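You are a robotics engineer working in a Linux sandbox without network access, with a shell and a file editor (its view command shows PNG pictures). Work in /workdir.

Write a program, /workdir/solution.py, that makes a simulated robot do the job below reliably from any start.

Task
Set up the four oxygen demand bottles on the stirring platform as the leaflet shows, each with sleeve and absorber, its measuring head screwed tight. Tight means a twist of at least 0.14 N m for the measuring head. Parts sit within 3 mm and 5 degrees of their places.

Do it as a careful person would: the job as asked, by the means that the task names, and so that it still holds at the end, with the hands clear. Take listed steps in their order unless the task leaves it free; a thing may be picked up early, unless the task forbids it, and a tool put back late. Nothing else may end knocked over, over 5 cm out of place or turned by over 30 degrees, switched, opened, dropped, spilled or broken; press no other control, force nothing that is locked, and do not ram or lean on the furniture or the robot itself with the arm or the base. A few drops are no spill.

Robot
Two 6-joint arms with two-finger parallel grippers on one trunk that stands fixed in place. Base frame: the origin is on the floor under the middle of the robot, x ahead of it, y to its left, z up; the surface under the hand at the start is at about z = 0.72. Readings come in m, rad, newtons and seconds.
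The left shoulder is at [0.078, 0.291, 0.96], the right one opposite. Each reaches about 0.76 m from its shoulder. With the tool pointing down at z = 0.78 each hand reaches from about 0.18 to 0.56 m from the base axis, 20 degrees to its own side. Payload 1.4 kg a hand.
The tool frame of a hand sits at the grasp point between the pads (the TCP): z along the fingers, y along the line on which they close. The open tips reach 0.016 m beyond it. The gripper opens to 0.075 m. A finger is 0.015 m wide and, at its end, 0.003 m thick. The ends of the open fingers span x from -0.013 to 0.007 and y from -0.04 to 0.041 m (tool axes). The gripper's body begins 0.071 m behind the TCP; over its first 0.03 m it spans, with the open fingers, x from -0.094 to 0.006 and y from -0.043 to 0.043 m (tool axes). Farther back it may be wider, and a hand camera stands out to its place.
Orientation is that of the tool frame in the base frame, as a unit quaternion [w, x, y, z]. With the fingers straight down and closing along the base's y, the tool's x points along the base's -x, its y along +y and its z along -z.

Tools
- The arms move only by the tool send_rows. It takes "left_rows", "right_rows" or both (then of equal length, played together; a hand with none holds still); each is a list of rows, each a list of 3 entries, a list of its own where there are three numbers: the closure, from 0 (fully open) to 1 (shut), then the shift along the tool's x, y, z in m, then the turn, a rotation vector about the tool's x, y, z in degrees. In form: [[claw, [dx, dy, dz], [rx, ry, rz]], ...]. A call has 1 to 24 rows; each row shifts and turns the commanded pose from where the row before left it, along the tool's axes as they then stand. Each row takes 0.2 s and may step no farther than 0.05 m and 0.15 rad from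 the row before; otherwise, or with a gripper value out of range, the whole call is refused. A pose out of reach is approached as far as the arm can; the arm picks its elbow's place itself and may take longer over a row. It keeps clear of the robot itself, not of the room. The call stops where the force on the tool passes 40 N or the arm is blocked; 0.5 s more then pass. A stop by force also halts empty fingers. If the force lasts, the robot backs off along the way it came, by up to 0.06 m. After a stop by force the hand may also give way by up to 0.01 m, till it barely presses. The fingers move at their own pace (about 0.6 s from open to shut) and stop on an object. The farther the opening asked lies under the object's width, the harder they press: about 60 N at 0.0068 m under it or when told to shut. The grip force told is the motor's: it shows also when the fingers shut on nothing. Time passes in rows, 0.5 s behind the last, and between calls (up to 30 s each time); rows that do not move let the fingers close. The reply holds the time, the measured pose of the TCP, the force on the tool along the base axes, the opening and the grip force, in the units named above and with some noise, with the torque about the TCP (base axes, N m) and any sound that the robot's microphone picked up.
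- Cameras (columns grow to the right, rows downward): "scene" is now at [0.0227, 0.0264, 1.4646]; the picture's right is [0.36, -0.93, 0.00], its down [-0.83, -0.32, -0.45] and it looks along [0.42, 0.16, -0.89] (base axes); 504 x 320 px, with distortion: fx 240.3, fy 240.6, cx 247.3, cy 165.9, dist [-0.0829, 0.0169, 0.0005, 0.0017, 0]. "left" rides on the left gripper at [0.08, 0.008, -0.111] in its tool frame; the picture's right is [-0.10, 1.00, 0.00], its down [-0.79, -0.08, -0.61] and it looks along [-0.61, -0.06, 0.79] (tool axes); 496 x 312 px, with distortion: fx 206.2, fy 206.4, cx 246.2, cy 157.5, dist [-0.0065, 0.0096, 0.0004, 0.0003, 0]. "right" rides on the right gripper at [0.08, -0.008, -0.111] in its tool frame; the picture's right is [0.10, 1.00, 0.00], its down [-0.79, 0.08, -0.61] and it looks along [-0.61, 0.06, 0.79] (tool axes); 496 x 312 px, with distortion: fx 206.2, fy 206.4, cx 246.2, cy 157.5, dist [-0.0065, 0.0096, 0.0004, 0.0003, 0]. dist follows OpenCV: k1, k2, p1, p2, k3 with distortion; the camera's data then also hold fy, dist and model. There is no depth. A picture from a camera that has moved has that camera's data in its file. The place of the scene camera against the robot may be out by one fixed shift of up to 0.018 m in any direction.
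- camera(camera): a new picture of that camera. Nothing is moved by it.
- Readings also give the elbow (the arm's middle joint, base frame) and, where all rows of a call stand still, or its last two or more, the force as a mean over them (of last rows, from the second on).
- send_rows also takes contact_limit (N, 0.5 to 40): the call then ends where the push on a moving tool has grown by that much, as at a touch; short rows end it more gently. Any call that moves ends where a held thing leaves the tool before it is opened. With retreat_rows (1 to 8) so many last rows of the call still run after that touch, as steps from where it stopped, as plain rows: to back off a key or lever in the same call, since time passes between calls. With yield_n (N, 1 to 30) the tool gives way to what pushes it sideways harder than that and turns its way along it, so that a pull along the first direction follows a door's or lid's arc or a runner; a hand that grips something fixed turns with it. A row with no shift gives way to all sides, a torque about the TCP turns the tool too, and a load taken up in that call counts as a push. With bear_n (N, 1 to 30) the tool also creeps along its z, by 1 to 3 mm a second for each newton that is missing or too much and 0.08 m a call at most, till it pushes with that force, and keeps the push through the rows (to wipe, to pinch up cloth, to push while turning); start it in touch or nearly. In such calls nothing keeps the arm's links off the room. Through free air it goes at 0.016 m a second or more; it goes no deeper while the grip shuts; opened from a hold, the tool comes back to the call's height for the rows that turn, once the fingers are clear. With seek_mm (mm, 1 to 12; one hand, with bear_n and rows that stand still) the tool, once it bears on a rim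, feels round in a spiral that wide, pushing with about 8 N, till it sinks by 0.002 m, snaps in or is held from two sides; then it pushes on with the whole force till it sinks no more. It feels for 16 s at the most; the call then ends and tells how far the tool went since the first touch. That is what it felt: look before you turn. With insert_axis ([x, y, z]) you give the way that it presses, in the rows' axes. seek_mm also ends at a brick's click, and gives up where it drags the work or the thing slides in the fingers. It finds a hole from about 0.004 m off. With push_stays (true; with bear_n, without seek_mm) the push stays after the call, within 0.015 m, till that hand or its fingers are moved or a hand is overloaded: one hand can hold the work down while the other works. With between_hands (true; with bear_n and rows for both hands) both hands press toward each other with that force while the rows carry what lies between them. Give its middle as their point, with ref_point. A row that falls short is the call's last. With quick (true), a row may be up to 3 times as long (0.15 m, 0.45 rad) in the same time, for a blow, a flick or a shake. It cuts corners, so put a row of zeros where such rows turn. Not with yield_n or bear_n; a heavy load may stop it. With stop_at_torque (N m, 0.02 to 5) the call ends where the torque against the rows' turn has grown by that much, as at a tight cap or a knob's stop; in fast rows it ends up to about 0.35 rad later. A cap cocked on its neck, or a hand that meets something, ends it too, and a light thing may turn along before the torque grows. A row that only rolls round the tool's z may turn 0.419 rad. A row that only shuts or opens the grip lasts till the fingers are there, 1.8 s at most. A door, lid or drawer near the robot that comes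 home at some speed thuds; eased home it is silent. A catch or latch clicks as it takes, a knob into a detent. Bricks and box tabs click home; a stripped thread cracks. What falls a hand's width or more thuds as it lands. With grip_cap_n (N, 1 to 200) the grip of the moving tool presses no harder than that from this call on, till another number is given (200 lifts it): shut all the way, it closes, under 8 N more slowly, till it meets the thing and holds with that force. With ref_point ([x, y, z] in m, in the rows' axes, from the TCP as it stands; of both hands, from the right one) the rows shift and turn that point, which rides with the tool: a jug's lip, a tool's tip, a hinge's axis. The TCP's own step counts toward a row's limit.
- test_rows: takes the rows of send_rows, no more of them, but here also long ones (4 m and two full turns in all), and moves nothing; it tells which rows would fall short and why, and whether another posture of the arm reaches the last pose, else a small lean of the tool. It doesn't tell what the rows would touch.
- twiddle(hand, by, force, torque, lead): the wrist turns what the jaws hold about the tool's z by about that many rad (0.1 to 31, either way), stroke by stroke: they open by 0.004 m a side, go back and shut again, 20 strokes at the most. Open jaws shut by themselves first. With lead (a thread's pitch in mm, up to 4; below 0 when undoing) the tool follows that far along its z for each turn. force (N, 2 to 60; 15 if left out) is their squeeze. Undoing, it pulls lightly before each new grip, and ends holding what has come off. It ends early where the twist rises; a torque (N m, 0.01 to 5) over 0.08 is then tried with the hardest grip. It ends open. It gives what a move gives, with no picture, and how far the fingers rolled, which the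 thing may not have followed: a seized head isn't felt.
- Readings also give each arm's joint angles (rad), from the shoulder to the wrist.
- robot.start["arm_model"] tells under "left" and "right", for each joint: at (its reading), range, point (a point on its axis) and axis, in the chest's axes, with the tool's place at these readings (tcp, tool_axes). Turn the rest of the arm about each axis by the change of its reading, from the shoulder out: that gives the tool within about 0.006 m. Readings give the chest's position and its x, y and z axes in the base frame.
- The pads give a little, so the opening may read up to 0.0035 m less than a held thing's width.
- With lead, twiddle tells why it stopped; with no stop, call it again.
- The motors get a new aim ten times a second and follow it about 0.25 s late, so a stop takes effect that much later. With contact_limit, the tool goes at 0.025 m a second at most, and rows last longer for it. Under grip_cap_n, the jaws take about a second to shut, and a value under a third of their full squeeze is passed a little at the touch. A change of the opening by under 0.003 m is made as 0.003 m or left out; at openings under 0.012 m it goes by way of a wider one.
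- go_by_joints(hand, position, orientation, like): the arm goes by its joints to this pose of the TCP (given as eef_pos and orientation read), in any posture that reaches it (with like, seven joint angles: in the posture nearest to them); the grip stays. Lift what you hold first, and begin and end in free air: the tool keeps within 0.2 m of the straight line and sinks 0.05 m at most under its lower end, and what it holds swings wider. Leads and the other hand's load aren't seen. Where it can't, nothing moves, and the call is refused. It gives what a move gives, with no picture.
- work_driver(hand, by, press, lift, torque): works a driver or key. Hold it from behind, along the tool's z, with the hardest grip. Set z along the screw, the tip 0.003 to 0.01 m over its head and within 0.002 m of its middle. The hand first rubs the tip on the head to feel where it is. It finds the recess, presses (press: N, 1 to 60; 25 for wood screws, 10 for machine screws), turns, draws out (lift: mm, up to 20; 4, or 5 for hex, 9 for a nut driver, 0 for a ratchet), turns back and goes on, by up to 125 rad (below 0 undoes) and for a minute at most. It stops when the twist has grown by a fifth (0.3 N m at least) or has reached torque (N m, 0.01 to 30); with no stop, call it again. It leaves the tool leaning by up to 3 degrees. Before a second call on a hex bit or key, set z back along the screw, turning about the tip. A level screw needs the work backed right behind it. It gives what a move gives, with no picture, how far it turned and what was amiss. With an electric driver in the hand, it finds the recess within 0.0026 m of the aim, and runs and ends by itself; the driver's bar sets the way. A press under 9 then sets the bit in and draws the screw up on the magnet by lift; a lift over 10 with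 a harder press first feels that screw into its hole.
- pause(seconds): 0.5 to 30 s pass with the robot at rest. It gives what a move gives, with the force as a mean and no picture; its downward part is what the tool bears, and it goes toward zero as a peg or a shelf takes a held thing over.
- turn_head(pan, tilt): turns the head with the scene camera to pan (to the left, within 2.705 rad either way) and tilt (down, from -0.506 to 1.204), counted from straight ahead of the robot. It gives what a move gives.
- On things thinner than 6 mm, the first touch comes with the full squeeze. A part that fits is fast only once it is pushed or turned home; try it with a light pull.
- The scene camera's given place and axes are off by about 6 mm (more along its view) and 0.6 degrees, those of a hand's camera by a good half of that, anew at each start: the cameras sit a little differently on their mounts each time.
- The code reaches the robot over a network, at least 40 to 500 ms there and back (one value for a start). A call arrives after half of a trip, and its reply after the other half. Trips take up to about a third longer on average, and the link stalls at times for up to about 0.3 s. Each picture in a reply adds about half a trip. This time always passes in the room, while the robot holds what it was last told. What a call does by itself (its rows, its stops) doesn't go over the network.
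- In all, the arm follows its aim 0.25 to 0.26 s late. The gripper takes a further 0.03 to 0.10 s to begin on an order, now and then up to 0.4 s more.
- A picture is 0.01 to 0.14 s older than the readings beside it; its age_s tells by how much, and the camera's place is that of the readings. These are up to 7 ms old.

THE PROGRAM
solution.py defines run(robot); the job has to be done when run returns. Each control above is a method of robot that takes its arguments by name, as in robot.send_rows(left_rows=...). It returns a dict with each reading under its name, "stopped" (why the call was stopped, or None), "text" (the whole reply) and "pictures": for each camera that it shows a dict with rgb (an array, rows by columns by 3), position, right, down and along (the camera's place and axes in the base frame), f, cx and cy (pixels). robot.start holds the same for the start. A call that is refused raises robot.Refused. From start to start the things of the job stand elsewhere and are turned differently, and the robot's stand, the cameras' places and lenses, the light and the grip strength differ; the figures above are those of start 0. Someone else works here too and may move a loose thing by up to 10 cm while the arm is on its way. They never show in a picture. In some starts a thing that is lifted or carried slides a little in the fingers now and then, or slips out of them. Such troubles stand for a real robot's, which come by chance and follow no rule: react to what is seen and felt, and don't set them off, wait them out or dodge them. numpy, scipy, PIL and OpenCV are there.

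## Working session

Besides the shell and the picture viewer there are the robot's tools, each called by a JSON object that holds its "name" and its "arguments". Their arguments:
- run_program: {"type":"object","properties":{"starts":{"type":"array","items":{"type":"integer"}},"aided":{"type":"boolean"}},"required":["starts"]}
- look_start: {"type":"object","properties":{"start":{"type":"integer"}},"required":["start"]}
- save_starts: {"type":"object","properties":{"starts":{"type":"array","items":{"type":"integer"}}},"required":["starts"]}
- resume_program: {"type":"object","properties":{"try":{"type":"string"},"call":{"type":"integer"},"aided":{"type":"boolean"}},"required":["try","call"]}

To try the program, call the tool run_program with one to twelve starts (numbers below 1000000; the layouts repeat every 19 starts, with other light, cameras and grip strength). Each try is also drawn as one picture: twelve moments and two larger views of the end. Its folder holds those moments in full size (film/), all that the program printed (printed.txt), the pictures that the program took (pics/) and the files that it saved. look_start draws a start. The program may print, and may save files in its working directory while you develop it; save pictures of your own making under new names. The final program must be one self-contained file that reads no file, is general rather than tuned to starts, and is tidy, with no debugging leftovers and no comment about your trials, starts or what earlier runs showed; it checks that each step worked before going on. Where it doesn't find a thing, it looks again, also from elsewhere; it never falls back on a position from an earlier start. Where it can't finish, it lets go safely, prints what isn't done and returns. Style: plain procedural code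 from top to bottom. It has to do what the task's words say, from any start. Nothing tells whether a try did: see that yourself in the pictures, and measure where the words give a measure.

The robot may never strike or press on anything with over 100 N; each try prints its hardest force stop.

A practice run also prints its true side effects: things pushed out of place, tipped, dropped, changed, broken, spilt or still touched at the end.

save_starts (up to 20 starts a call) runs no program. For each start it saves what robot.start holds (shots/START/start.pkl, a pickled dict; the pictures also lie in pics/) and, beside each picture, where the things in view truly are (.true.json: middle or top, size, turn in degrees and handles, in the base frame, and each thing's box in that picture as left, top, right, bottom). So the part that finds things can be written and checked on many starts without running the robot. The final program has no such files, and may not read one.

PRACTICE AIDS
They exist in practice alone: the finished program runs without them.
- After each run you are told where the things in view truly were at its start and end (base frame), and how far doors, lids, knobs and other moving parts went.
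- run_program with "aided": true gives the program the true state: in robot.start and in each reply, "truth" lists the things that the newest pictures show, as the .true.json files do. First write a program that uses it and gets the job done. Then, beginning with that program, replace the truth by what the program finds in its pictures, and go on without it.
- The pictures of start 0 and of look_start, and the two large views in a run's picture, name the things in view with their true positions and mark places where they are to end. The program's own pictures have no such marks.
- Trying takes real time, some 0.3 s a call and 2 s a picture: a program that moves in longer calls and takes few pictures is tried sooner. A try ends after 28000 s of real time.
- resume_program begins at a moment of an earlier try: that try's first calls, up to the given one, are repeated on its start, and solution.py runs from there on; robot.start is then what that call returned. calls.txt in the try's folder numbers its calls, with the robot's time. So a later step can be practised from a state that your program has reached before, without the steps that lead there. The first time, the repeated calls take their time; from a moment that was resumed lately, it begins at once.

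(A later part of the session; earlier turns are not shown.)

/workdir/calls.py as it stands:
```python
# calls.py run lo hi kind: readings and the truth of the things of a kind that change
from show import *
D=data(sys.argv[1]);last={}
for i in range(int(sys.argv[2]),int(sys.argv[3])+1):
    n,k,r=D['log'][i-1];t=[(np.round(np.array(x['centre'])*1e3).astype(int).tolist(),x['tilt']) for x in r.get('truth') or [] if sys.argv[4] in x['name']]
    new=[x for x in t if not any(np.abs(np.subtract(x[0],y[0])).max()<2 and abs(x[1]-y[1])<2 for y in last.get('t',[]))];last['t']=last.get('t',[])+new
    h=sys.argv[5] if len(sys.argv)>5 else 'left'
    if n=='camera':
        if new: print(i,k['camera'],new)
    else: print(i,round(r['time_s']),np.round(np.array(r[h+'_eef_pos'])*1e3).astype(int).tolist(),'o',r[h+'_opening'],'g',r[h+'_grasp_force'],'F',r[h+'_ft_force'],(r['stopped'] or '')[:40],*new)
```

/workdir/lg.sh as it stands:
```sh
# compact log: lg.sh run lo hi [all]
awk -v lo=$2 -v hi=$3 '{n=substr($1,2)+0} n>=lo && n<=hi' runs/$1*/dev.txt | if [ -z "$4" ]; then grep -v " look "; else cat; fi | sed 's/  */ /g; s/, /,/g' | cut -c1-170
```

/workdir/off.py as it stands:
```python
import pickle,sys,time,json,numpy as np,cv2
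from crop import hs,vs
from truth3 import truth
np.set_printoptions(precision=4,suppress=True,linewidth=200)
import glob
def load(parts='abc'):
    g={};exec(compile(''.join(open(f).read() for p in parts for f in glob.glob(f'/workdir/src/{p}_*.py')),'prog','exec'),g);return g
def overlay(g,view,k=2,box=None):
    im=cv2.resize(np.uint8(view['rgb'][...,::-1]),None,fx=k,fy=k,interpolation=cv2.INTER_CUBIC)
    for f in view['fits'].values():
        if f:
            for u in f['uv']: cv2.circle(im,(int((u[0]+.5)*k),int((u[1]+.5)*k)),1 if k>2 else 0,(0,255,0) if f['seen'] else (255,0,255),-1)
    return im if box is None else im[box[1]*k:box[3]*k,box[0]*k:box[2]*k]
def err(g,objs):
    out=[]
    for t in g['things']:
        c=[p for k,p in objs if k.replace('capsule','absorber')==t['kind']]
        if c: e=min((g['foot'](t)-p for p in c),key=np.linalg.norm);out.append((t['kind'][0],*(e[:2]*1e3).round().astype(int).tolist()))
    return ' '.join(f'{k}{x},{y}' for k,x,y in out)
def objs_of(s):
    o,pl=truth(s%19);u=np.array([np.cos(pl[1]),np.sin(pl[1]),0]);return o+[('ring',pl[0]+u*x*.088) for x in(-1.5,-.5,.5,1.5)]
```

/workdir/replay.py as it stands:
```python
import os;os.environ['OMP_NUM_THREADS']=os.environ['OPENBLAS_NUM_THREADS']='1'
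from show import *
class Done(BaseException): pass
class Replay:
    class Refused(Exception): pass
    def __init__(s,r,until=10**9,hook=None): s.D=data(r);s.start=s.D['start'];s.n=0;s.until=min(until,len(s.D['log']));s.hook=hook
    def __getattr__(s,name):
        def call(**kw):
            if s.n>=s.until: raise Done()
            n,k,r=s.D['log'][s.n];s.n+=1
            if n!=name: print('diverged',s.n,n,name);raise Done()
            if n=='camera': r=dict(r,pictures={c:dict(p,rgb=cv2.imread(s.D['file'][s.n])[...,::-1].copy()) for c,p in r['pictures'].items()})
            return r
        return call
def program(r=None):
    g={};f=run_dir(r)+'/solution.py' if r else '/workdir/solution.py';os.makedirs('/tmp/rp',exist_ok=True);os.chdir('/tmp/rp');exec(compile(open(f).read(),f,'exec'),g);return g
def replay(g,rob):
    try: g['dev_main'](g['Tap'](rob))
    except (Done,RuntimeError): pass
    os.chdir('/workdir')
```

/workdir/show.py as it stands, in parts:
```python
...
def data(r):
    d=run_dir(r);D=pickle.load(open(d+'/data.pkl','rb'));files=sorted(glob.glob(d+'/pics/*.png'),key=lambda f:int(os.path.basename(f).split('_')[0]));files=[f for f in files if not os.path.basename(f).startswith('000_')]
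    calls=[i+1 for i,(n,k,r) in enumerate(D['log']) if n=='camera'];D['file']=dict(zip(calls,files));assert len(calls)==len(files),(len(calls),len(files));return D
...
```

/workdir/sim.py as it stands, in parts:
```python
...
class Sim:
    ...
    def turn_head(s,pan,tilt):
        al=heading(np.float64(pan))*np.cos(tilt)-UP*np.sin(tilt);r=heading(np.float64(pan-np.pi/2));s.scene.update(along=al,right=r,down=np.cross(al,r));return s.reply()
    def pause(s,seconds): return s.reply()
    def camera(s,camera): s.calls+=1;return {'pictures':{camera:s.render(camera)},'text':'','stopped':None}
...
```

```bash
cd /workdir && sh lg.sh 034_start2008 60 135 all | cut -c1-200 | tail -45; python3 calls.py 034_start2008 85 112 bottle | cut -c1-200 | tail -40
```

```text
#65 look left ok b15
#69 look left ok b15
#70 close_in True left b15 [-0.5,-0.5,-0.6]
#72 take True b15 open 0.0554 51.0
#81 look left ok r2 r3 h4 h6 s9 b12 b15* a16 a17 a18
#82 look right ok r0 R1 r2 r3 h6 h7 s8 s9 s11 b12 b13 b14 b15* a18 a19
#82 line_up True b15 err [-0.9,0.9,1.1] in hand [0.2,-0.1,-76.6] [-0.1 0.7] open 0.0554 TRUE dz -0.1 tilt 1
#86 look left ok r2 r3 h4 h6 s9 b12 b15* a16 a17 a18
#87 look right ok r0 R1 r2 r3 h6 h7 s8 s9 s11 b12 b13 b14 b15* a18 a19
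#87 line_up True b15 err [-0.7,-0.4,-0.6] in hand [0.1,-0.2,-76.7] [-0.1 0.7] open 0.0554 TRUE dz -0.4 tilt 1
#88 lower True [-0.7,-0.6,1.7]
#89 lower True [-0.4,-0.5,1.9]
#89 let_go 0.0554 50.8
#93 look left ok r2 h4 h5 h6 s9 b12 b15 a16 a17
#94 look right ok r0 R1 r2 r3 h6 h7 s8 s9 s10 s11 b12 b13 b14 b15 a18 a19
#94 seated True b15 [-0.3,-1.3,0.0] [0. 0.] TRUE 0.748 0
#98 look left ok r0 r1 r2 r3 h5 h6 s9 s10 b13 b15
#98 inspect True r1
#98 CARRY b14 [0.3262 0.5593 0.7201] r0 left [ 35. 44. -55.] 0.3
#101 look left ok s10 b13 b14
#105 look left ok s10 b13 b14
#106 close_in True left b14 [0.0,-0.7,-1.7]
#108 take True b14 open 0.0545 50.6
#109 >> ['heard: thud','stopped in row 6 (left hand): the held thing left the tool; the commanded pose is now the measured one']
#110 TRAVEL FAILED left [0.3933 0.2122 0.8573] [0.3294 0.5582 0.9736]
#110 RECOVER b14
#114 look scene ok r0 r1 r2 r3 h4 h5 h6 h7 s8 s9 s10 s11 b12 b13 b15 a16 a17 a18 a19
#116 look left ok r0 r1 s10 b13
#118 look left ok r0 r1 r2 r3 h4 h5 h6 h7 s9 s10 b12 b15 a16 a17 a18 a19
#120 look left ok r0 r1 r2 r3 h5 h6 h7 s9 s10 b12 b15
#122 look left ok r0 r2 r3 h5 h6 h7 s9 s10 b12 b15
#125 look right ok r2 r3 h4 h5 h6 h7 s9 b12
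#127 look right ok r2 r3 h4 h5 h6 h7 s8 s9 s10 s11 b12 b15 a16 a17 a18 a19
#129 look right ok r0 r1 r2 r3 h5 h6 h7 s9 s10 s11 b12 b13 b15
#131 look right ok r0 r2 r3 h5 h6 h7 s8 s9 s10 s11 b12 b13 b15 a17 a18 a19
#134 look left ok r1 s10
85 163 [384, 122, 849] o 0.0554 g 51.9 F [-1.5, -0.5, -0.2]  ([452, 609, 782], 0) ([379, 40, 810], 0) ([327, 562, 782], 0) ([385, 128, 828], 1)
88 166 [384, 122, 839] o 0.0554 g 51.2 F [-1.1, 0.7, -0.1]  ([385, 128, 818], 1)
89 167 [385, 122, 832] o 0.0554 g 50.8 F [-1.1, -0.2, 0.8]  ([386, 128, 811], 1)
90 168 [384, 121, 832] o 0.0554 g 50.1 F [-3.3, 0.2, 0.4] 
91 170 [384, 122, 832] o 0.0749 g 0.1 F [-0.2, -0.2, 0.7] 
92 173 [384, 122, 911] o 0.0749 g 0.1 F [-3.2, 1.4, -2.5] 
95 179 [384, 121, 912] o 0.0749 g 0.1 F [-0.4, 0.0, -2.4] 
96 183 [384, 121, 912] o 0.0749 g 0.0 F [-1.0, -0.3, -2.3] 
97 188 [384, 301, 881] o 0.0749 g 0.1 F [1.4, -0.2, 1.6] 
99 190 [384, 301, 881] o 0.0749 g 0.0 F [0.4, -0.4, 1.0] 
100 194 [322, 568, 882] o 0.0749 g 0.1 F [-2.5, -2.2, -0.2] 
102 196 [324, 574, 883] o 0.0749 g 0.1 F [0.0, -0.8, -0.7] 
103 198 [322, 575, 804] o 0.0749 g 0.1 F [-1.3, -0.6, 2.2] 
104 200 [323, 574, 804] o 0.0749 g 0.1 F [-0.7, -0.7, 1.1] 
106 201 [321, 573, 802] o 0.0749 g 0.1 F [0.7, 0.3, 1.4] 
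107 203 [321, 573, 802] o 0.0545 g 51.5 F [-0.5, -0.8, 1.0] 
108 205 [321, 572, 846] o 0.0545 g 50.6 F [-0.3, -0.9, -5.3]  ([326, 561, 826], 0)
109 208 [328, 573, 982] o 0.0 g 35.3 F [-0.3, -1.0, 0.8] stopped in row 6 (left hand): the held t ([454, 609, 782], 0) ([394, 650, 748], 90)
110 209 [328, 573, 982] o 0.0 g 35.5 F [0.1, 0.3, 0.1] 
111 211 [328, 573, 982] o 0.0746 g 0.0 F [0.2, -0.8, -0.4] 
112 212 [329, 573, 1023] o 0.0746 g 0.0 F [-2.3, -1.9, -2.0] 
```

```bash
cd /workdir && ls runs/034_start2008 | head -20; cat runs/034_start2008/printed.txt | cut -c1-600 | tail; python3 - <<'E'
import pickle
d=pickle.load(open('runs/034_start2008/data.pkl','rb'))
for i in (107,108):
    print(d['log'][i][2]['text'][:1500]); print('---')
print([t for t in d['log'][113][2]['truth'] if 'bottle' in t['name']])
E
```

```text
calls.txt
data.pkl
dev.txt
film
film.png
pics
printed.txt
solution.py
recover b14 110; search ['bottle'] 114; search ['bottle'] 192; Not done: bottle
[None, None, None, None]
calls 229 cpu 18
time_s: 205.0
left_eef_pos: [0.3213, 0.5725, 0.8464]
left_orientation: [0.298, -0.36, 0.875, 0.128]
left_ft_force: [-0.3, -0.9, -5.3]
left_wrist_torque: [0.01, -0.09, 0.0]
left_opening: 0.0545
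left_grasp_force: 50.6
left_joint angles: [-0.806, 0.18, 0.0, 2.302, 0.0, 1.566, -0.023]
left_elbow: [0.106, 0.3479, 1.2202]
right_eef_pos: [0.1083, -0.5229, 1.0271]
right_orientation: [0.048, 0.641, 0.765, -0.025]
right_ft_force: [0.5, 2.0, -0.8]
right_wrist_torque: [0.0, 0.03, -0.02]
right_opening: 0.0749
right_grasp_force: 0.1
right_joint angles: [-1.377, -0.08, 0.0, 1.702, 1.414, 1.55, 0.019]
right_elbow: [0.06, -0.2989, 1.2229]
left joints allow a turn about the tool's z of: [2.094, -2.094]
chest position: [0.0001, -0.0001, 0.9598]
chest axes: [[1.0, 0.0, 0.0], [0.0, 1.0, 0.0], [0.0, 0.0, 1.0]]
head pan, tilt: [0.202, 1.031]
---
time_s: 207.6
left_eef_pos: [0.3283, 0.5734, 0.9825]
left_orientation: [0.319, -0.351, 0.87, 0.137]
left_ft_force: [-0.3, -1.0, 0.8]
left_wrist_torque: [0.03, -0.01, -0.01]
left_opening: 0.0
left_grasp_force: 35.3
left_joint angles: [-0.792, -0.038, 0.0, 1.969, 0.503, 1.569, -0.024]
left_elbow: [0.067, 0.3072, 1.224]
right_eef_pos: [0.1084, -0.5229, 1.0271]
right_orientation: [0.048, 0.641, 0.765, -0.026]
right_ft_force: [0.1, -0.1, -0.2]
right_wrist_torque: [0.02, 0.02, 0.01]
right_opening: 0.0749
right_grasp_force: 0.0
right_joint angles: [-1.375, -0.08, 0.0, 1.702, 1.414, 1.55, 0.021]
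right_elbow: [0.06, -0.2989, 1.2229]
left joints allow a turn about the tool's z of: [2.094, -2.094]
chest position: [0.0001, -0.0001, 0.9598]
chest axes: [[1.0, 0.0, 0.0], [0.0, 1.0, 0.0], [0.0, 0.0, 1.0]]
head pan, tilt: [0.202, 1.031]
heard: thud
stopped in row 6 (left hand): the held thing left the tool; the commanded pose is now the measured one
---
[{'name': 'oxygen demand bottle', 'centre': [0.454, 0.609, 0.782], 'size': [0.056, 0.056, 0.125], 'yaw': 156.0, 'tilt': 0, 'foot_top_z': [0.72, 0.845]}, {'name': 'oxygen demand bottle', 'centre': [0.379, 0.04, 0.81], 'size': [0.056, 0.056, 0.125], 'yaw': -2.0, 'tilt': 0, 'foot_top_z': [0.748, 0.873]}, {'name': 'oxygen demand bottle', 'centre': [0.394, 0.65, 0.748], 'size': [0.056, 0.056, 0.125], 'yaw': 135.0, 'tilt': 90, 'foot_top_z': [0.712, 0.784]}, {'name': 'oxygen demand bottle', 'centre': [0.387, 0.128, 0.81], 'size': [0.056, 0.056, 0.125], 'yaw': 93.0, 'tilt': 0, 'foot_top_z': [0.748, 0.873]}]
```

```bash
cd /workdir && sh lg.sh 034_start2016 590 700 | grep -v "turn \|regrip" | cut -c1-200 | tail -45
```

```text
#596 line_up True a18 err [-0.7,-1.1,-1.2] in hand [6.5,-0.0,-52.0] [0. 0.2] open 0.0109 TRUE [-1.0,-2.0] dz -0.8 tilt 0
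#611 line_up True a18 err [0.1,-0.5,-0.2] in hand [6.7,-0.0,-52.1] [ 0.1 -0.1] open 0.0109 TRUE [0.0,-1.0] dz 0.2 tilt 0
#612 lower True [-0.5,0.3,-0.3]
#613 lower True [0.3,0.2,0.6]
#613 let_go 0.0109 22.2
#618 seated True a18 [-0.3,0.1,0.0] [0. 0.] TRUE 0.843 0
#618 CARRY a16 [ 0.3913 -0.1051 0.7271] s9 right [50. 46. 30.] 0.3
#632 close_in True right a16 [-0.1,0.3,0.3]
#634 take True a16 open 0.0112 8.5
#643 line_up True a16 err [0.2,-1.4,-1.4] in hand [7.2,-0.2,-53.5] [-0.2 0.1] open 0.0112 TRUE [0.0,-1.0] dz -0.2 tilt 1
#658 line_up True a16 err [0.0,0.3,-0.5] in hand [7.3,-0.2,-53.5] [-0.4 0.1] open 0.0112 TRUE [0.0,0.0] dz -0.1 tilt 1
#659 lower True [-0.4,-1.1,1.5]
#661 lower True [1.5,-0.1,-2.4]
#661 let_go 0.0112 8.0
#670 seated False a16 [0.0,0.0,0.0] [0. 0.] TRUE 0.843 0
#670 RECOVER a16
#670 inspect False a16
#689 new a20 [0.7175 0.11 0.727 ] [0.77 0.81]
#689 CARRY a17 [ 0.4143 -0.0726 0.7271] s9 left [ 40. -46. -28.] 0.6
#695 close_in True left a17 [-0.4,-0.5,-1.0]
#697 take True a17 open 0.011 7.2
```

```bash
cd /workdir && sh lg.sh 034_start2019 1150 1260 | grep -v "turn \|regrip" | cut -c1-200 | tail -45
```

```text
#1152 lower False [3.5,5.1,4.1]
#1157 line_up False h7 err [-1.8,-1.8,-2.4] in hand [-0.9,0.4,-38.1] [0.5 3.6] open 0.0508 TRUE [3.0,4.0] dz -1.0 tilt 3
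#1165 line_up False h7 err [-1.1,1.4,-0.6] in hand [-0.2,0.4,-37.9] [0.4 3.7] open 0.0508 TRUE [0.0,0.0] dz 0.1 tilt 0
#1170 line_up False h7 err [-0.9,-0.4,0.6] in hand [-0.1,0.4,-38.0] [0.3 3.5] open 0.0508 TRUE [0.0,0.0] dz 1.0 tilt 0
#1175 TRAVEL FAILED right [ 0.5672 -0.058 0.8073] [ 0.5971 -0.0419 0.8724]
#1188 line_up False h7 err [29.6,15.8,104.9] in hand [-8.6,0.1,-36.7] [ 0.1 15.7] open 0.0508 TRUE dz 2.8 tilt 0
#1189 >> ['stopped in row 24 (right hand): the arm was blocked; the commanded pose is now the measured one']
#1192 lower False [59.6,29.7,120.5]
#1192 let_go 0.0508 49.1
#1197 RECOVER h7
#1197 CARRY h7 [ 0.6289 -0.0271 0.72 ] b14 right [45. 10. 80.] 1.1
#1203 close_in False right h7 [6.7,-1.1,63.2]
#1203 take False h7 open 0.0749 0.6
#1203 RECOVER h7
#1210 inspect False h7
#1249 new h21 [0.57 0.175 0.72 ] [0.7]
#1249 CARRY h21 [0.57 0.175 0.72 ] b14 left [ 20. -14. -52.] 3.2
#1254 close_in False left h21 [-10.6,3.1,52.3]
#1254 take False h21 open 0.0749 0.1
#1254 RECOVER h21
#1260 inspect False h21
```

```bash
cd /workdir && sh lg.sh 034_start2016 661 672 all | cut -c1-200; python3 - <<'E'
import pickle, numpy as np
d=pickle.load(open('runs/034_start2016/data.pkl','rb'))
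for n in range(662,671):
    k,kw,r=d['log'][n-1]
    if k=='camera':
        f=d['fits'].get(n,{})
        print(n,kw,{t:(round(x['score'],2),round(x['share'],2),round(x['surprise'],1),len(x['uv'])) for t,x in f.items() if t in('a16','s9')})
    else: print(n,k,r['left_eef_pos'],r['right_eef_pos'])
print([ (t['name'][-8:],t['centre'],t['tilt']) for t in d['log'][664][2]['truth']])
E
K=1.2 C=2 python3 show.py 034_start2016 664 665 >/dev/null
```

```text
#661 lower True [1.5,-0.1,-2.4]
#661 let_go 0.0112 8.0
#665 look right ok r0 s8 s9 s10 s11 b12 b14 b15 A16 a18 a19
#666 look left ok r3 h4 h5 h6 h7 s8 s9 s10 s11 b12 b13 b14 A16 a18 a19
#670 seated False a16 [0.0,0.0,0.0] [0. 0.] TRUE 0.843 0
#670 RECOVER a16
#670 inspect False a16
#671 look scene ok r0 r1 r2 r3! h4 h5 h6 h7 s8 s9 s10 s11 b12 b13 b14 b15 a17 a18 a19
662 send_rows [0.5361, 0.098, 0.9705] [0.6008, 0.0161, 0.903]
663 send_rows [0.5361, 0.098, 0.9705] [0.6007, 0.0159, 0.9028]
664 send_rows [0.5361, 0.098, 0.9705] [0.5995, 0.0155, 0.9326]
665 {'camera': 'right'} {'s9': (np.float64(0.85), np.float64(0.61), np.float64(9.7), 86), 'a16': (np.float64(0.54), np.float64(0.21), np.float64(1.1), 19)}
666 {'camera': 'left'} {'s9': (np.float64(0.99), np.float64(0.58), np.float64(4.0), 53), 'a16': (np.float64(0.54), np.float64(0.22), np.float64(0.0), 15)}
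667 send_rows [0.5362, 0.0976, 0.9705] [0.3677, -0.5366, 0.9927]
668 send_rows [0.5363, 0.0976, 0.9705] [0.1019, -0.533, 1.0322]
669 send_rows [0.1191, 0.5629, 1.027] [0.1014, -0.533, 1.0322]
670 send_rows [0.0971, 0.5575, 1.03] [0.1014, -0.533, 1.0322]
[('platform', [0.613, 0.06, 0.741], 0), ('d bottle', [0.601, 0.018, 0.81], 0), ('r sleeve', [0.646, 0.188, 0.862], 0), (' capsule', [0.646, 0.188, 0.868], 0), ('d bottle', [0.624, 0.102, 0.81], 0), ('r sleeve', [0.624, 0.103, 0.862], 0), (' capsule', [0.623, 0.103, 0.868], 0), ('d bottle', [0.58, -0.069, 0.81], 0), ('r sleeve', [0.601, 0.018, 0.862], 0), (' capsule', [0.418, -0.07, 0.752], 0), ('d bottle', [0.647, 0.187, 0.81], 0), ('r sleeve', [0.58, -0.069, 0.862], 0), (' capsule', [0.6, 0.018, 0.868], 0), ('ing head', [0.54, -0.211, 0.747], 0), ('ing head', [0.719, -0.226, 0.747], 0), ('ing head', [0.418, -0.24, 0.747], 0)]Traceback (most recent call last):
  File "/workdir/show.py", line 16, in <module>
    a=sys.argv[1:];D=data(a[0]);k=float(os.environ.get('K',1.5));box=eval(os.environ.get('B','None'));c=int(os.environ.get('C',2));ims=[pic(D,int(n),k,box,not os.environ.get('N')) for n in a[1:]]
                                                                                                                                        ~~~^^^^^^^^^^^^^^^^^^^^^^^^^^^^^^^^^^^^^^^^
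  File "/workdir/show.py", line 8, in pic
    im=cv2.imread(D['file'][n]);im=(255*(im/255.)**.75).astype(np.uint8);im=cv2.resize(im,None,fx=k,fy=k,interpolation=cv2.INTER_CUBIC)
                  ~~~~~~~~~^^^
KeyError: 664
```

View /workdir/v/x.png

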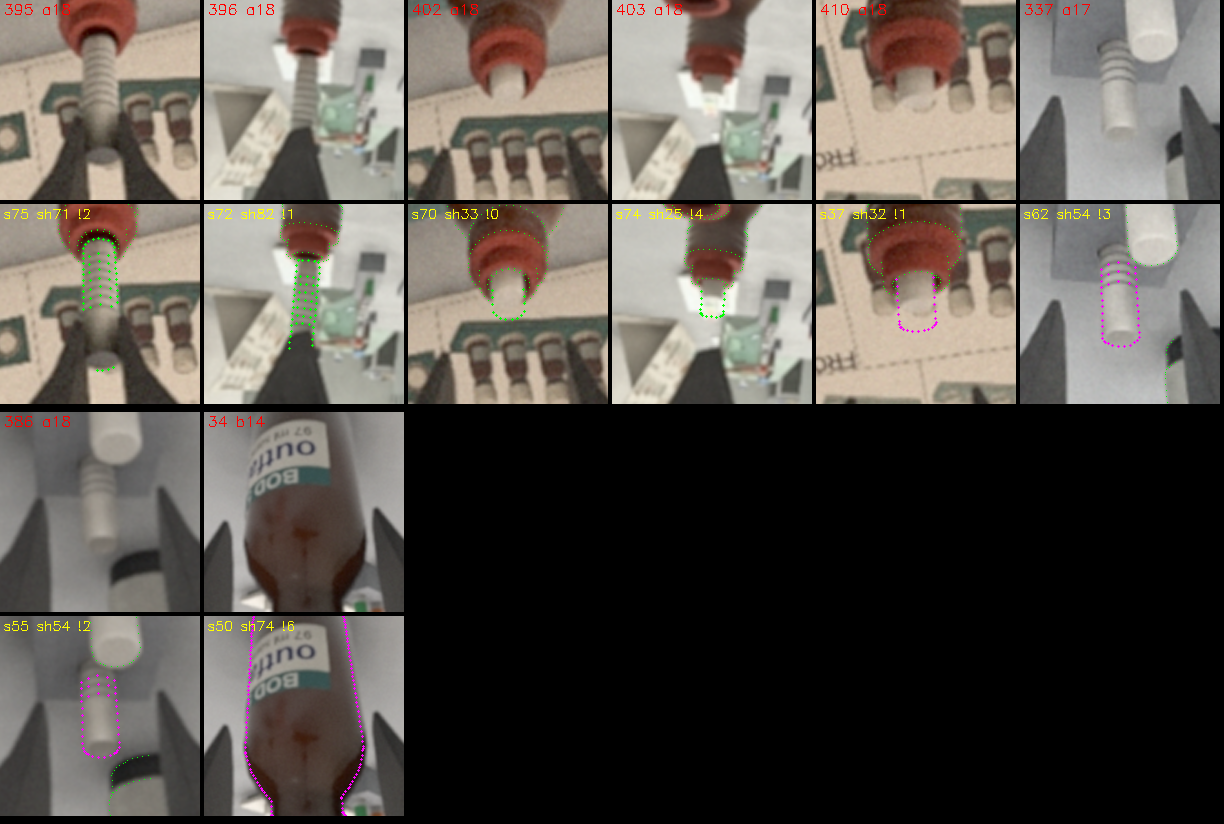

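```bash
cd /workdir && python3 crop2.py 034_start2016:665:a16 034_start2016:666:a16 034_start2016:665:a18 034_start2016:666:a19 >/dev/null; sh lg.sh 034_start2016 671 790 | grep -v "turn \|regrip" | cut -c1-200 | tail -22
```

```text
#689 new a20 [0.7175 0.11 0.727 ] [0.77 0.81]
#689 CARRY a17 [ 0.4143 -0.0726 0.7271] s9 left [ 40. -46. -28.] 0.6
#695 close_in True left a17 [-0.4,-0.5,-1.0]
#697 take True a17 open 0.011 7.2
#717 line_up True a17 err [-0.4,0.2,1.6] in hand [5.3,-0.1,-52.4] [0. 0.2] open 0.011 TRUE [-1.0,-1.0] dz -0.1 tilt 1
#777 line_up True a17 err [-0.2,-0.1,4.2] in hand [0.3,-0.1,-51.0] [0. 6.5] open 0.0112 TRUE [-1.0,-1.0] dz -0.7 tilt 3
#780 lower False [17.9,-8.6,14.6]
```

View /workdir/v/x.png

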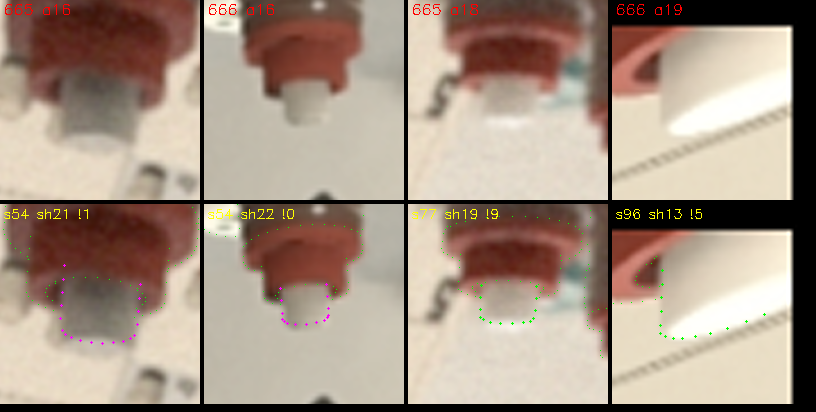

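```bash
cd /workdir && sh lg.sh 034_start2019 1120 1158 all | cut -c1-170 | tail -22; python3 calls.py 034_start2019 1143 1176 head right | cut -c1-160; python3 - <<'E'
import pickle, numpy as np
d=pickle.load(open('runs/034_start2019/data.pkl','rb'))
for n in range(1135,1176):
    k,kw,r=d['log'][n-1]
    if k=='camera' and kw['camera']=='right':
        print(n,[ (t['name'][-6:],t['centre'],t['tilt'],t['yaw']) for t in r['truth'] if abs(t['centre'][1]+0.05)<0.05 and t['name'][-6:] in('bottle','g head')])
E
```

```text
#1120 close_in True right h7 [-0.4,-0.2,-0.0]
#1122 take True h7 open 0.0511 50.6
#1132 look right ok r0 r1 r2 h5 h6 h7* s8 b12 b13 b14 b15 h20
#1133 look left ok h5 h6 h7* s8 b13 b14 a19
#1133 line_up True h7 err [-0.7,0.3,-1.9] in hand [0.8,0.3,-37.6] [0.3 0.4] open 0.0511 TRUE [-2.0,1.0] dz 0.5 tilt 1
#1137 look right ok r0 r1 r2 h5 h6 h7* S8! b12 b13 b14 b15 h20
#1138 look left ok h5 h6 h7* s8 b13 b14
#1142 look right ok r0 r1 r2 h5 h6 h7* S8! b12 b13 b14 b15 h20
#1143 look left ok h5 h6 h7* s8 b13 b14
#1145 look right ok r0 r1 r2 h5 h6 h7* S8! b12 b13 b14 b15 h20
#1146 look left ok h5 h6 h7* s8 b13 b14
#1146 line_up True h7 err [-0.6,-0.1,0.0] in hand [0.6,0.4,-37.6] [0.6 0.5] open 0.0511 TRUE [-2.0,0.0] dz 0.5 tilt 0
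#1149 lower True [3.3,2.2,0.9]
#1152 lower False [3.5,5.1,4.1]
#1156 look right ok r0 r1 r2 h5 h6 h7* S8! b12 b13 B14 b15 h20
#1157 look left ok h5 h6 h7* S8! b13 B14 A19!
#1157 line_up False h7 err [-1.8,-1.8,-2.4] in hand [-0.9,0.4,-38.1] [0.5 3.6] open 0.0508 TRUE [3.0,4.0] dz -1.0 tilt 3
1143 left [([477, 234, 886], 0), ([484, 58, 906], 0), ([473, 323, 886], 0), ([482, 146, 886], 0)]
1144 2022 [491, 47, 906] o 0.0511 g 50.1 F [-1.1, 0.0, -1.1] 
1147 2025 [494, 48, 901] o 0.0508 g 49.8 F [-0.2, -0.9, 2.2]  ([487, 60, 902], 1)
1148 2028 [497, 50, 898] o 0.0508 g 49.6 F [0.4, -0.1, 1.5]  ([491, 62, 900], 2)
1149 2031 [495, 49, 893] o 0.0508 g 49.2 F [1.7, 1.1, 5.3]  ([489, 61, 894], 1)
1150 2032 [494, 50, 893] o 0.0508 g 49.2 F [-5.2, -2.3, -2.4] 
1151 2035 [494, 51, 894] o 0.0508 g 49.8 F [1.3, 0.5, 3.2] 
1152 2038 [495, 52, 893] o 0.0508 g 49.6 F [-1.6, 0.6, 5.2]  ([489, 63, 895], 2)
1153 2040 [488, 46, 909] o 0.0508 g 49.4 F [-0.3, -1.4, -6.5]  ([482, 56, 908], 4)
1154 2041 [490, 48, 928] o 0.0508 g 48.8 F [-1.3, -1.0, -6.3]  ([485, 58, 927], 3)
1155 2042 [491, 47, 930] o 0.0508 g 49.6 F [9.8, 6.5, -2.2]  ([485, 58, 929], 3)
1158 2044 [488, 44, 928] o 0.0508 g 49.4 F [2.0, 1.5, -3.8]  ([482, 56, 927], 4)
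1159 2045 [488, 44, 927] o 0.0508 g 49.0 F [-1.0, -0.5, -4.3]  ([481, 56, 927], 2)
1160 2047 [488, 46, 927] o 0.0508 g 49.6 F [0.8, 0.7, -3.9]  ([481, 58, 927], 1)
1161 2048 [490, 48, 929] o 0.0508 g 48.9 F [5.8, 4.9, -3.4]  ([483, 60, 929], 0)
1162 2049 [490, 47, 929] o 0.0508 g 48.7 F [2.7, 1.5, -3.0] 
1163 2050 [491, 47, 930] o 0.0508 g 48.7 F [8.3, 6.0, -3.5] 
1164 right [([484, 60, 931], 0)]
1166 2052 [489, 45, 929] o 0.0508 g 49.5 F [4.6, 4.5, -2.3]  ([482, 58, 929], 0)
1167 2053 [489, 44, 930] o 0.0508 g 49.6 F [-3.2, -1.9, -5.9] 
1168 2054 [491, 45, 931] o 0.0508 g 49.6 F [1.3, 0.1, -3.4]  ([484, 58, 932], 0)
1171 2056 [489, 43, 929] o 0.0508 g 49.1 F [2.1, 2.1, -2.3]  ([482, 56, 929], 1)
1172 2062 [489, 43, 929] o 0.0508 g 49.4 F [2.7, 1.4, -1.4] 
1173 2063 [489, 43, 929] o 0.0508 g 49.5 F [2.9, 2.0, -2.6] 
1174 2068 [324, -185, 912] o 0.0508 g 49.5 F [-3.1, -0.3, -4.5]  ([320, -177, 914], 2)
1175 2073 [594, -58, 857] o 0.0508 g 49.6 F [-3.4, -0.9, 9.4]  ([588, -48, 866], 0)
1176 2074 [595, -58, 857] o 0.0508 g 49.4 F [-3.3, -0.1, 9.4] 
1137 []
1142 []
1145 []
1156 []
1164 []
1169 []
```

```bash
cd /workdir && python3 - <<'E'
import pickle, numpy as np
d=pickle.load(open('runs/034_start2019/data.pkl','rb'))
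for n in list(range(1128,1176)):
    k,kw,r=d['log'][n-1]
    if n in (1132,1146,1147,1148,1149,1152,1153,1154,1156,1164,1174):
        print(n,[ (t['name'][-6:],t['centre'],t['tilt'],t['yaw']) for t in r['truth'] if abs(t['centre'][1]-0.06)<0.04 and abs(t['centre'][0]-0.485)<0.03 and t['name'][-6:] in('bottle','g head','sleeve')])
for n in (1132,1133,1137,1138,1142,1143,1145,1146,1156,1157):
    print(n,{t:(round(float(x['score']),2),round(float(x['share']),2),round(float(x['surprise']),1),len(x['uv'])) for t,x in d['fits'][n].items() if t in('s8','b14','h7','a19')})
E
python3 crop2.py 034_start2019:1145:h7 034_start2019:1146:h7 034_start2019:1156:h7 034_start2019:1157:h7 034_start2019:1146:s8 034_start2019:1145:s8 > /dev/null
```

```text
1132 [('bottle', [0.487, 0.058, 0.81], 0, -12.0), ('sleeve', [0.486, 0.058, 0.862], 0, -13.0), ('g head', [0.485, 0.059, 0.929], 1, -94.0)]
1146 [('bottle', [0.487, 0.058, 0.81], 0, -12.0), ('sleeve', [0.486, 0.058, 0.862], 0, -13.0), ('g head', [0.485, 0.058, 0.906], 0, -94.0)]
1147 [('bottle', [0.487, 0.058, 0.811], 0, -12.0), ('sleeve', [0.486, 0.058, 0.862], 0, -13.0), ('g head', [0.487, 0.06, 0.902], 1, -90.0)]
1148 [('bottle', [0.488, 0.06, 0.811], 2, -13.0), ('sleeve', [0.49, 0.062, 0.863], 2, -10.0), ('g head', [0.491, 0.062, 0.9], 2, -90.0)]
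1149 [('bottle', [0.488, 0.06, 0.811], 1, -13.0), ('sleeve', [0.489, 0.061, 0.862], 1, -10.0), ('g head', [0.489, 0.061, 0.894], 1, -90.0)]
1152 [('bottle', [0.488, 0.061, 0.811], 2, -13.0), ('sleeve', [0.489, 0.062, 0.863], 2, -10.0), ('g head', [0.489, 0.063, 0.895], 2, -90.0)]
1153 [('bottle', [0.478, 0.052, 0.825], 4, -13.0), ('sleeve', [0.481, 0.055, 0.876], 4, -10.0), ('g head', [0.482, 0.056, 0.908], 4, -90.0)]
1154 [('bottle', [0.481, 0.054, 0.844], 3, -13.0), ('sleeve', [0.484, 0.057, 0.895], 3, -10.0), ('g head', [0.485, 0.058, 0.927], 3, -90.0)]
1156 [('bottle', [0.482, 0.054, 0.845], 3, -13.0), ('sleeve', [0.484, 0.057, 0.897], 3, -10.0), ('g head', [0.485, 0.058, 0.929], 3, -90.0)]
1164 [('bottle', [0.484, 0.06, 0.847], 0, -13.0), ('sleeve', [0.485, 0.06, 0.899], 0, -10.0), ('g head', [0.484, 0.06, 0.931], 0, -90.0)]
1174 []
1132 {'h7': (0.81, 0.73, 0.4, 134), 's8': (0.9, 0.61, 1.7, 78), 'b14': (0.93, 0.36, 3.1, 73)}
1133 {'h7': (0.91, 0.85, 2.5, 91), 's8': (0.96, 0.59, 1.4, 50), 'b14': (1.07, 0.41, 0.0, 64), 'a19': (0.87, 0.23, 0.7, 15)}
1137 {'h7': (0.85, 0.73, 0.8, 133), 's8': (0.49, 0.09, 29.6, 12), 'b14': (0.85, 0.38, 1.3, 80)}
1138 {'h7': (0.76, 0.82, 1.3, 91), 's8': (0.95, 0.18, 0.2, 15), 'b14': (1.05, 0.41, 0.0, 64)}
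1142 {'h7': (0.83, 0.73, 0.8, 134), 's8': (0.67, 0.08, 90.1, 10), 'b14': (0.84, 0.38, 2.4, 79)}
1143 {'h7': (0.78, 0.82, 0.3, 89), 's8': (0.85, 0.18, 0.1, 15), 'b14': (1.06, 0.41, 0.1, 64)}
1145 {'h7': (0.84, 0.73, 0.5, 134), 's8': (0.63, 0.08, 118.6, 11), 'b14': (0.87, 0.38, 1.7, 80)}
1146 {'h7': (0.79, 0.81, 1.3, 88), 's8': (0.89, 0.18, 0.5, 15), 'b14': (1.06, 0.41, 0.0, 62)}
1156 {'h7': (0.75, 0.72, 0.3, 133), 's8': (0.13, 0.62, 53.8, 80), 'b14': (0.28, 0.36, 0.8, 73)}
1157 {'h7': (0.8, 0.85, 3.0, 91), 's8': (0.29, 0.59, 28.5, 50), 'b14': (0.6, 0.41, 9.2, 62), 'a19': (0.54, 0.23, 156.2, 15)}
```

View /workdir/v/x.png

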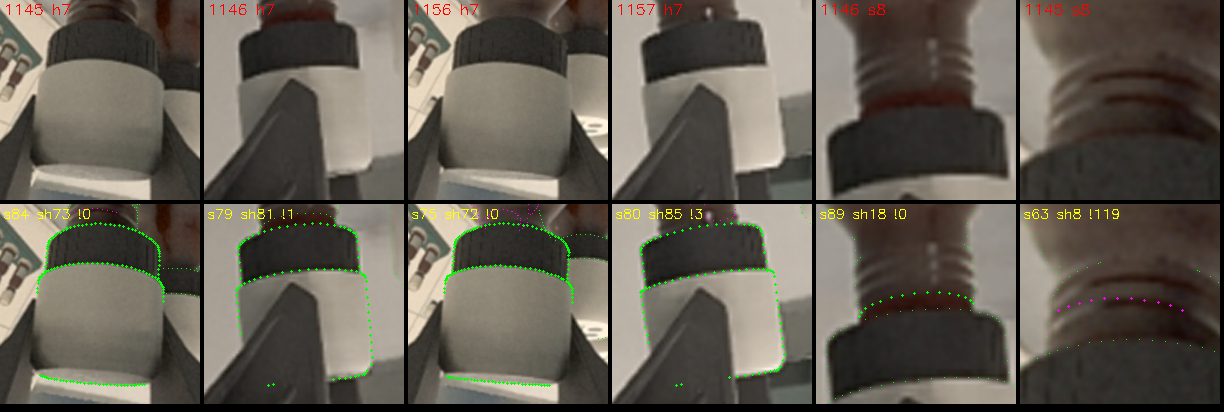

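```bash
cd /workdir && cp solution.py /tmp/sol_034.py && cat > solution.py <<'E'
def run(robot):
    robot.pause(seconds=5)
    robot.turn_head(pan=0.9, tilt=0.95)
    robot.camera(camera='scene')
E
cat res.py; cat e21.py | head -40
```

```text
def restore(robot, run, call):
    S = pickle.loads(pickle.load(open('/workdir/runs/%s/data.pkl' % run, 'rb'))['marks'][call])
    belief.update(S['belief']); arms.update(S['arms']); things[:] = S['things']; job.update(S['job'], robot=robot)
    job['overview'] = S['overview']
    DEV['n'] = max(int(t['tag'][1:]) for t in things)
    take_readings(robot.start)


def restore(robot, run, call):
    S = pickle.loads(pickle.load(open('/workdir/runs/%s/data.pkl' % run, 'rb'))['marks'][call])
    belief.update(S['belief']); arms.update(S['arms']); things[:] = S['things']; job.update(S['job'], robot=robot)
    job['overview'] = S['overview']
    DEV['n'] = max(int(t['tag'][1:]) for t in things)
    take_readings(robot.start)


def dev_main(robot):
    restore(robot, '026_start3', 208)
    part, support, carry = next_carry('sleeve')
    hand = carry['hand']
    park(OTHER[hand])
    set_claw(hand, 0.3, grip_cap_n=200)
    pose = lambda: grip_pose('sleeve', foot(part), carry['take'], carry['tilt'])
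    close_in(hand, [part], pose, 0.035)
    arm = arms[hand]
    def note(s):
        look(hand); t = true_of(part)
        print(s, arm['opening'], arm['squeeze'], mm(t['centre']), t['size'][:2], t['tilt'])
    for w in (22, 21, 20, 19, 18, 17, 16, 15):
        set_claw(hand, 1 - w / 75); note(w)
        set_claw(hand, 0.6)
    for cap in (1, 2, 3):
        settle(hand, *pose())
        set_claw(hand, 1.0, grip_cap_n=cap); note('cap%d' % cap)
        set_claw(hand, 0.6)
```

{"name": "resume_program", "arguments": {"try": "034_start2008", "call": 112, "aided": true}}

```text
start 2008: the program ran to its end; ended at 221 s after 3 calls; force stops 0; side effects: none; picture: runs/035_start2008/film.png
truly, at the start (base frame, m): stirring platform middle [0.39, 0.172, 0.741], turned -95.0 degrees; oxygen demand bottle middle [0.452, 0.609, 0.782], turned 159.0 degrees; rubber sleeve middle [0.266, 0.215, 0.743], turned -77.0 degrees; absorber capsule middle [0.272, 0.143, 0.752], turned -106.0 degrees; oxygen demand bottle middle [0.429, 0.456, 0.782], turned 60.0 degrees; rubber sleeve middle [0.547, 0.41, 0.743], turned 13.0 degrees; absorber capsule middle [0.26, 0.103, 0.752], turned -106.0 degrees; oxygen demand bottle middle [0.327, 0.562, 0.782], turned -116.0 degrees; rubber sleeve middle [0.202, 0.286, 0.743], turned 100.0 degrees; absorber capsule middle [0.249, 0.062, 0.752], turned -106.0 degrees; oxygen demand bottle middle [0.636, 0.506, 0.782], turned 165.0 degrees; rubber sleeve middle [0.51, 0.111, 0.743], turned 133.0 degrees; absorber capsule middle [0.237, 0.022, 0.752], turned -106.0 degrees; measuring head middle [0.28, -0.098, 0.747], turned 95.0 degrees; measuring head middle [0.521, 0.033, 0.747], turned -83.0 degrees; measuring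 head middle [0.481, -0.075, 0.747], turned -62.0 degrees
truly, at the end (base frame, m): stirring platform middle [0.39, 0.172, 0.741], turned -95.0 degrees; oxygen demand bottle middle [0.454, 0.609, 0.782], turned 156.0 degrees; rubber sleeve middle [0.266, 0.215, 0.743], turned -77.0 degrees; absorber capsule middle [0.272, 0.143, 0.752], turned -106.0 degrees; oxygen demand bottle middle [0.379, 0.04, 0.81], turned -2.0 degrees; rubber sleeve middle [0.547, 0.41, 0.743], turned 13.0 degrees; absorber capsule middle [0.26, 0.103, 0.752], turned -106.0 degrees; oxygen demand bottle middle [0.394, 0.65, 0.748], turned 135.0 degrees; rubber sleeve middle [0.202, 0.286, 0.743], turned 100.0 degrees; absorber capsule middle [0.249, 0.062, 0.752], turned -106.0 degrees; oxygen demand bottle middle [0.387, 0.128, 0.81], turned 93.0 degrees; rubber sleeve middle [0.51, 0.111, 0.743], turned 133.0 degrees; absorber capsule middle [0.237, 0.022, 0.752], turned -106.0 degrees; measuring head middle [0.28, -0.098, 0.747], turned 95.0 degrees; measuring head middle [0.521, 0.033, 0.747], turned -83.0 degrees; measuring head middle [0.481, -0.075, 0.747], turned -62.0 degrees
```

```bash
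cd /workdir && for r in runs/030_* runs/034_*; do echo $r $(head -c 150 $r/printed.txt | head -1); done | grep -i "recover\|search"; python3 dist.py 030 | cut -c1-170; python3 dist.py 034 | cut -c1-170; cat show.py | head -20; cat st.py
```

```text
runs/030_start2008 recover a17 339; recover h8 840; recover h41 1058; Not done: head
runs/030_start2009 recover h5 991; [True, True, True, True]
runs/030_start2012 recover a18 403; recover a18 411; recover a18 417; recover a18 424; recover a18 431; ^^^^^^^^^^
runs/030_start2013 recover h5 780; recover h6 788; recover h6 796; recover h6 804; recover h6 811; ^^^^^^^^^^
runs/030_start2016 recover b13 169; recover b15 230; recover b15 236; recover b15 242; recover h5 1237; Not done: head
runs/030_start2019 recover h6 698; [True, True, True, True]
runs/030_start2022 recover b14 36; recover a18 388; [True, True, True, True]
runs/034_start2002 recover h5 941; [True, True, True, True]
runs/034_start2008 recover b14 110; search ['bottle'] 114; search ['bottle'] 192; Not done: bottle
runs/034_start2016 recover a16 670; search ['absorber'] 671; recover a17 1055; recover a17 1120; recover a17 1193; recover a17 1244; ^^^^^^^^^^
runs/034_start2019 recover h4 509; search ['head'] 514; recover h7 1197; recover h7 1203; search ['head'] 1213; recover h21 1254; search ['head'] 1263; Not done: head
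2008 #838 head at 389,-89 t0; #1057 head at 453,-39 t180
2009 #994 head at 533,-24 t0
2010 
2011 
2012 
2013 
2016 #1236 head at 626,-180 t180; #1242 head at 429,-373 t0
2017 
2019 #697 head at 280,107 t0
2022 
2002 
2008 #109 bottle at 394,650 t90
2012 
2013 
2016 #684 head at 429,-373 t0; #779 held capsule tilt 13
2019 #508 head at 446,-99 t0; #1175 bottle at 588,-48 t0; #1192 bottle at 600,-44 t5
2020 
2021 
2024 
from off import *
import os
def run_dir(r): return sorted(glob.glob(f'/workdir/runs/{r}*'))[0]
def data(r):
    d=run_dir(r);D=pickle.load(open(d+'/data.pkl','rb'));files=sorted(glob.glob(d+'/pics/*.png'),key=lambda f:int(os.path.basename(f).split('_')[0]));files=[f for f in files if not os.path.basename(f).startswith('000_')]
    calls=[i+1 for i,(n,k,r) in enumerate(D['log']) if n=='camera'];D['file']=dict(zip(calls,files));assert len(calls)==len(files),(len(calls),len(files));return D
def pic(D,n,k=2,box=None,dots=True):
    im=cv2.imread(D['file'][n]);im=(255*(im/255.)**.75).astype(np.uint8);im=cv2.resize(im,None,fx=k,fy=k,interpolation=cv2.INTER_CUBIC)
    for name,f in D['fits'].get(n,{}).items() if dots else []:
        c=(0,255,0) if f['seen'] else (255,0,255)
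        for u in f['uv']: cv2.circle(im,(int((u[0]+.5)*k),int((u[1]+.5)*k)),1 if k>2 else 0,c,-1)
        u=f['uv'][f['uv'][:,1].argmin()]*k;cv2.putText(im,f"{name} {f.get('score',0)*100:.0f}",(int(u[0])-25,int(u[1])-4),0,.38,(0,255,255),1)
    if box: im=im[int(box[1]*k):int(box[3]*k),int(box[0]*k):int(box[2]*k)].copy()
    cv2.putText(im,str(n),(3,14),0,.5,(0,0,255),2);return im
if __name__=='__main__':
    a=sys.argv[1:];D=data(a[0]);k=float(os.environ.get('K',1.5));box=eval(os.environ.get('B','None'));c=int(os.environ.get('C',2));ims=[pic(D,int(n),k,box,not os.environ.get('N')) for n in a[1:]]
    cv2.imwrite('/workdir/v/x.png',vs([hs(ims[i:i+c]) for i in range(0,len(ims),c)]))
from replay import *
def at_mark(r,n):
    g=program();os.chdir('/workdir');D=pickle.load(open(run_dir(r)+'/data.pkl','rb'));n=max(k for k in D['marks'] if k<=n);S=pickle.loads(D['marks'][n])
    g['belief'].update(S['belief']);g['arms'].update(S['arms']);g['things'][:]=S['things'];g['job'].update(S['job']);g['job']['overview']=S['overview']
    for t in g['things']: t.setdefault('frame',np.eye(3))
    return g,D
```

```bash
cd /workdir && sh lg.sh 030_start2016 1236 1330 all | grep look | cut -c1-60 | head -14 | tr '\n' ';'; echo; sh lg.sh 030_start2008 1057 1130 all | grep look | cut -c1-18 | tr '\n' ';'; echo; grep -l "" runs/02[89]*/printed.txt | while read f; do echo $f $(head -c 100 $f | head -1); done; cat replay.py | head -50
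```

```text
#1242 look scene ok r0 r1 r2 r3 h4! h6 h7! s8 s9 b12 b13 B14;#1244 look left ok r0 r1 h4 b14 b15;#1246 look left ok r0 r1 r2 r3 h4 h6 h7 s8 b13 b14 b15;#1248 look left ok r0 r1 r2 r3 h6 h7 s8 b12 b13 b14 b15 a16;#1250 look left ok r0 r1 r2 r3 h4 h6 h7 s8 s9 b12 b13 b14 b1;#1254 look right ok R3 h6;#1258 look right ok r3 h6! B12! H53;#1272 look right ok r0 h4 h6* h7 s8 s9 b13 b14 b15 a16 a17;#1273 look left ok r3 h4 h6* h7 s8 s9 b12 b13 b14 a16 a17;#1277 look right ok r0 h4 h6* h7 s8 s9 b13 b14 b15 a16 a17;#1278 look left ok r3 h4 h6* h7 s8 s9 b12 b13 b14 a16 a17;#1282 look right ok r0 r1 h4 h6* h7 s8 s9 B12! b13 b14 b15 a;#1283 look left ok r3 h4 h6* h7 s8 s9 b12 b13 b14 a17;#1286 look right ok r0 r1 h4 h6* h7 s8 s9 B12! b13 b14 b15 a;
#1063 look scene o;#1065 look left ok;#1067 look left ok;#1069 look left ok;#1071 look left ok;#1074 look right o;#1076 look right o;#1078 look right o;#1080 look right o;#1083 look left ok;#1085 look left ok;#1087 look left ok;#1089 look left ok;#1093 look right o;#1095 look right o;#1097 look right o;#1100 look scene o;
runs/028_start1995/printed.txt recover s11 340; recover a19 527; [True, True, True, True]
runs/028_start1996/printed.txt [True, True, True, True]
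runs/028_start1997/printed.txt recover b15 181; [True, False, False, True]
runs/028_start1999/printed.txt [True, True, True, True]
runs/028_start2001/printed.txt recover h28 526; Not done: head
runs/028_start2002/printed.txt recover s11 338; recover h6 578; recover h5 1155; ^^^^^^^^^^
runs/028_start2004/printed.txt [False, True, True, True]
runs/028_start2005/printed.txt recover s10 295; recover s21 311; recover s21 319; ^^^^^^^^^^
runs/028_start2006/printed.txt recover s9 280; recover s9 328; Not done: sleeve
runs/028_start2007/printed.txt recover s10 291; [True, True, True, True]
runs/029_start1995/printed.txt calls 344 cpu 14
runs/029_start2002/printed.txt calls 249 cpu 10
runs/029_start2005/printed.txt calls 309 cpu 10
runs/029_start2006/printed.txt calls 389 cpu 12
import os;os.environ['OMP_NUM_THREADS']=os.environ['OPENBLAS_NUM_THREADS']='1'
from show import *
class Done(BaseException): pass
class Replay:
    class Refused(Exception): pass
    def __init__(s,r,until=10**9,hook=None): s.D=data(r);s.start=s.D['start'];s.n=0;s.until=min(until,len(s.D['log']));s.hook=hook
    def __getattr__(s,name):
        def call(**kw):
            if s.n>=s.until: raise Done()
            n,k,r=s.D['log'][s.n];s.n+=1
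            if n!=name: print('diverged',s.n,n,name);raise Done()
            if n=='camera': r=dict(r,pictures={c:dict(p,rgb=cv2.imread(s.D['file'][s.n])[...,::-1].copy()) for c,p in r['pictures'].items()})
            return r
        return call
def program(r=None):
    g={};f=run_dir(r)+'/solution.py' if r else '/workdir/solution.py';os.makedirs('/tmp/rp',exist_ok=True);os.chdir('/tmp/rp');exec(compile(open(f).read(),f,'exec'),g);return g
def replay(g,rob):
    try: g['dev_main'](g['Tap'](rob))
    except (Done,RuntimeError): pass
    os.chdir('/workdir')
```

```bash
cd /workdir && N=1 K=1 C=3 python3 show.py 030_start2008 1063 1067 1069 1076 1078 1080 && cp v/x.png v/x1.png; N=1 K=1 C=3 python3 show.py 034_start2008 114 116 134
```

```text
(no output)
```

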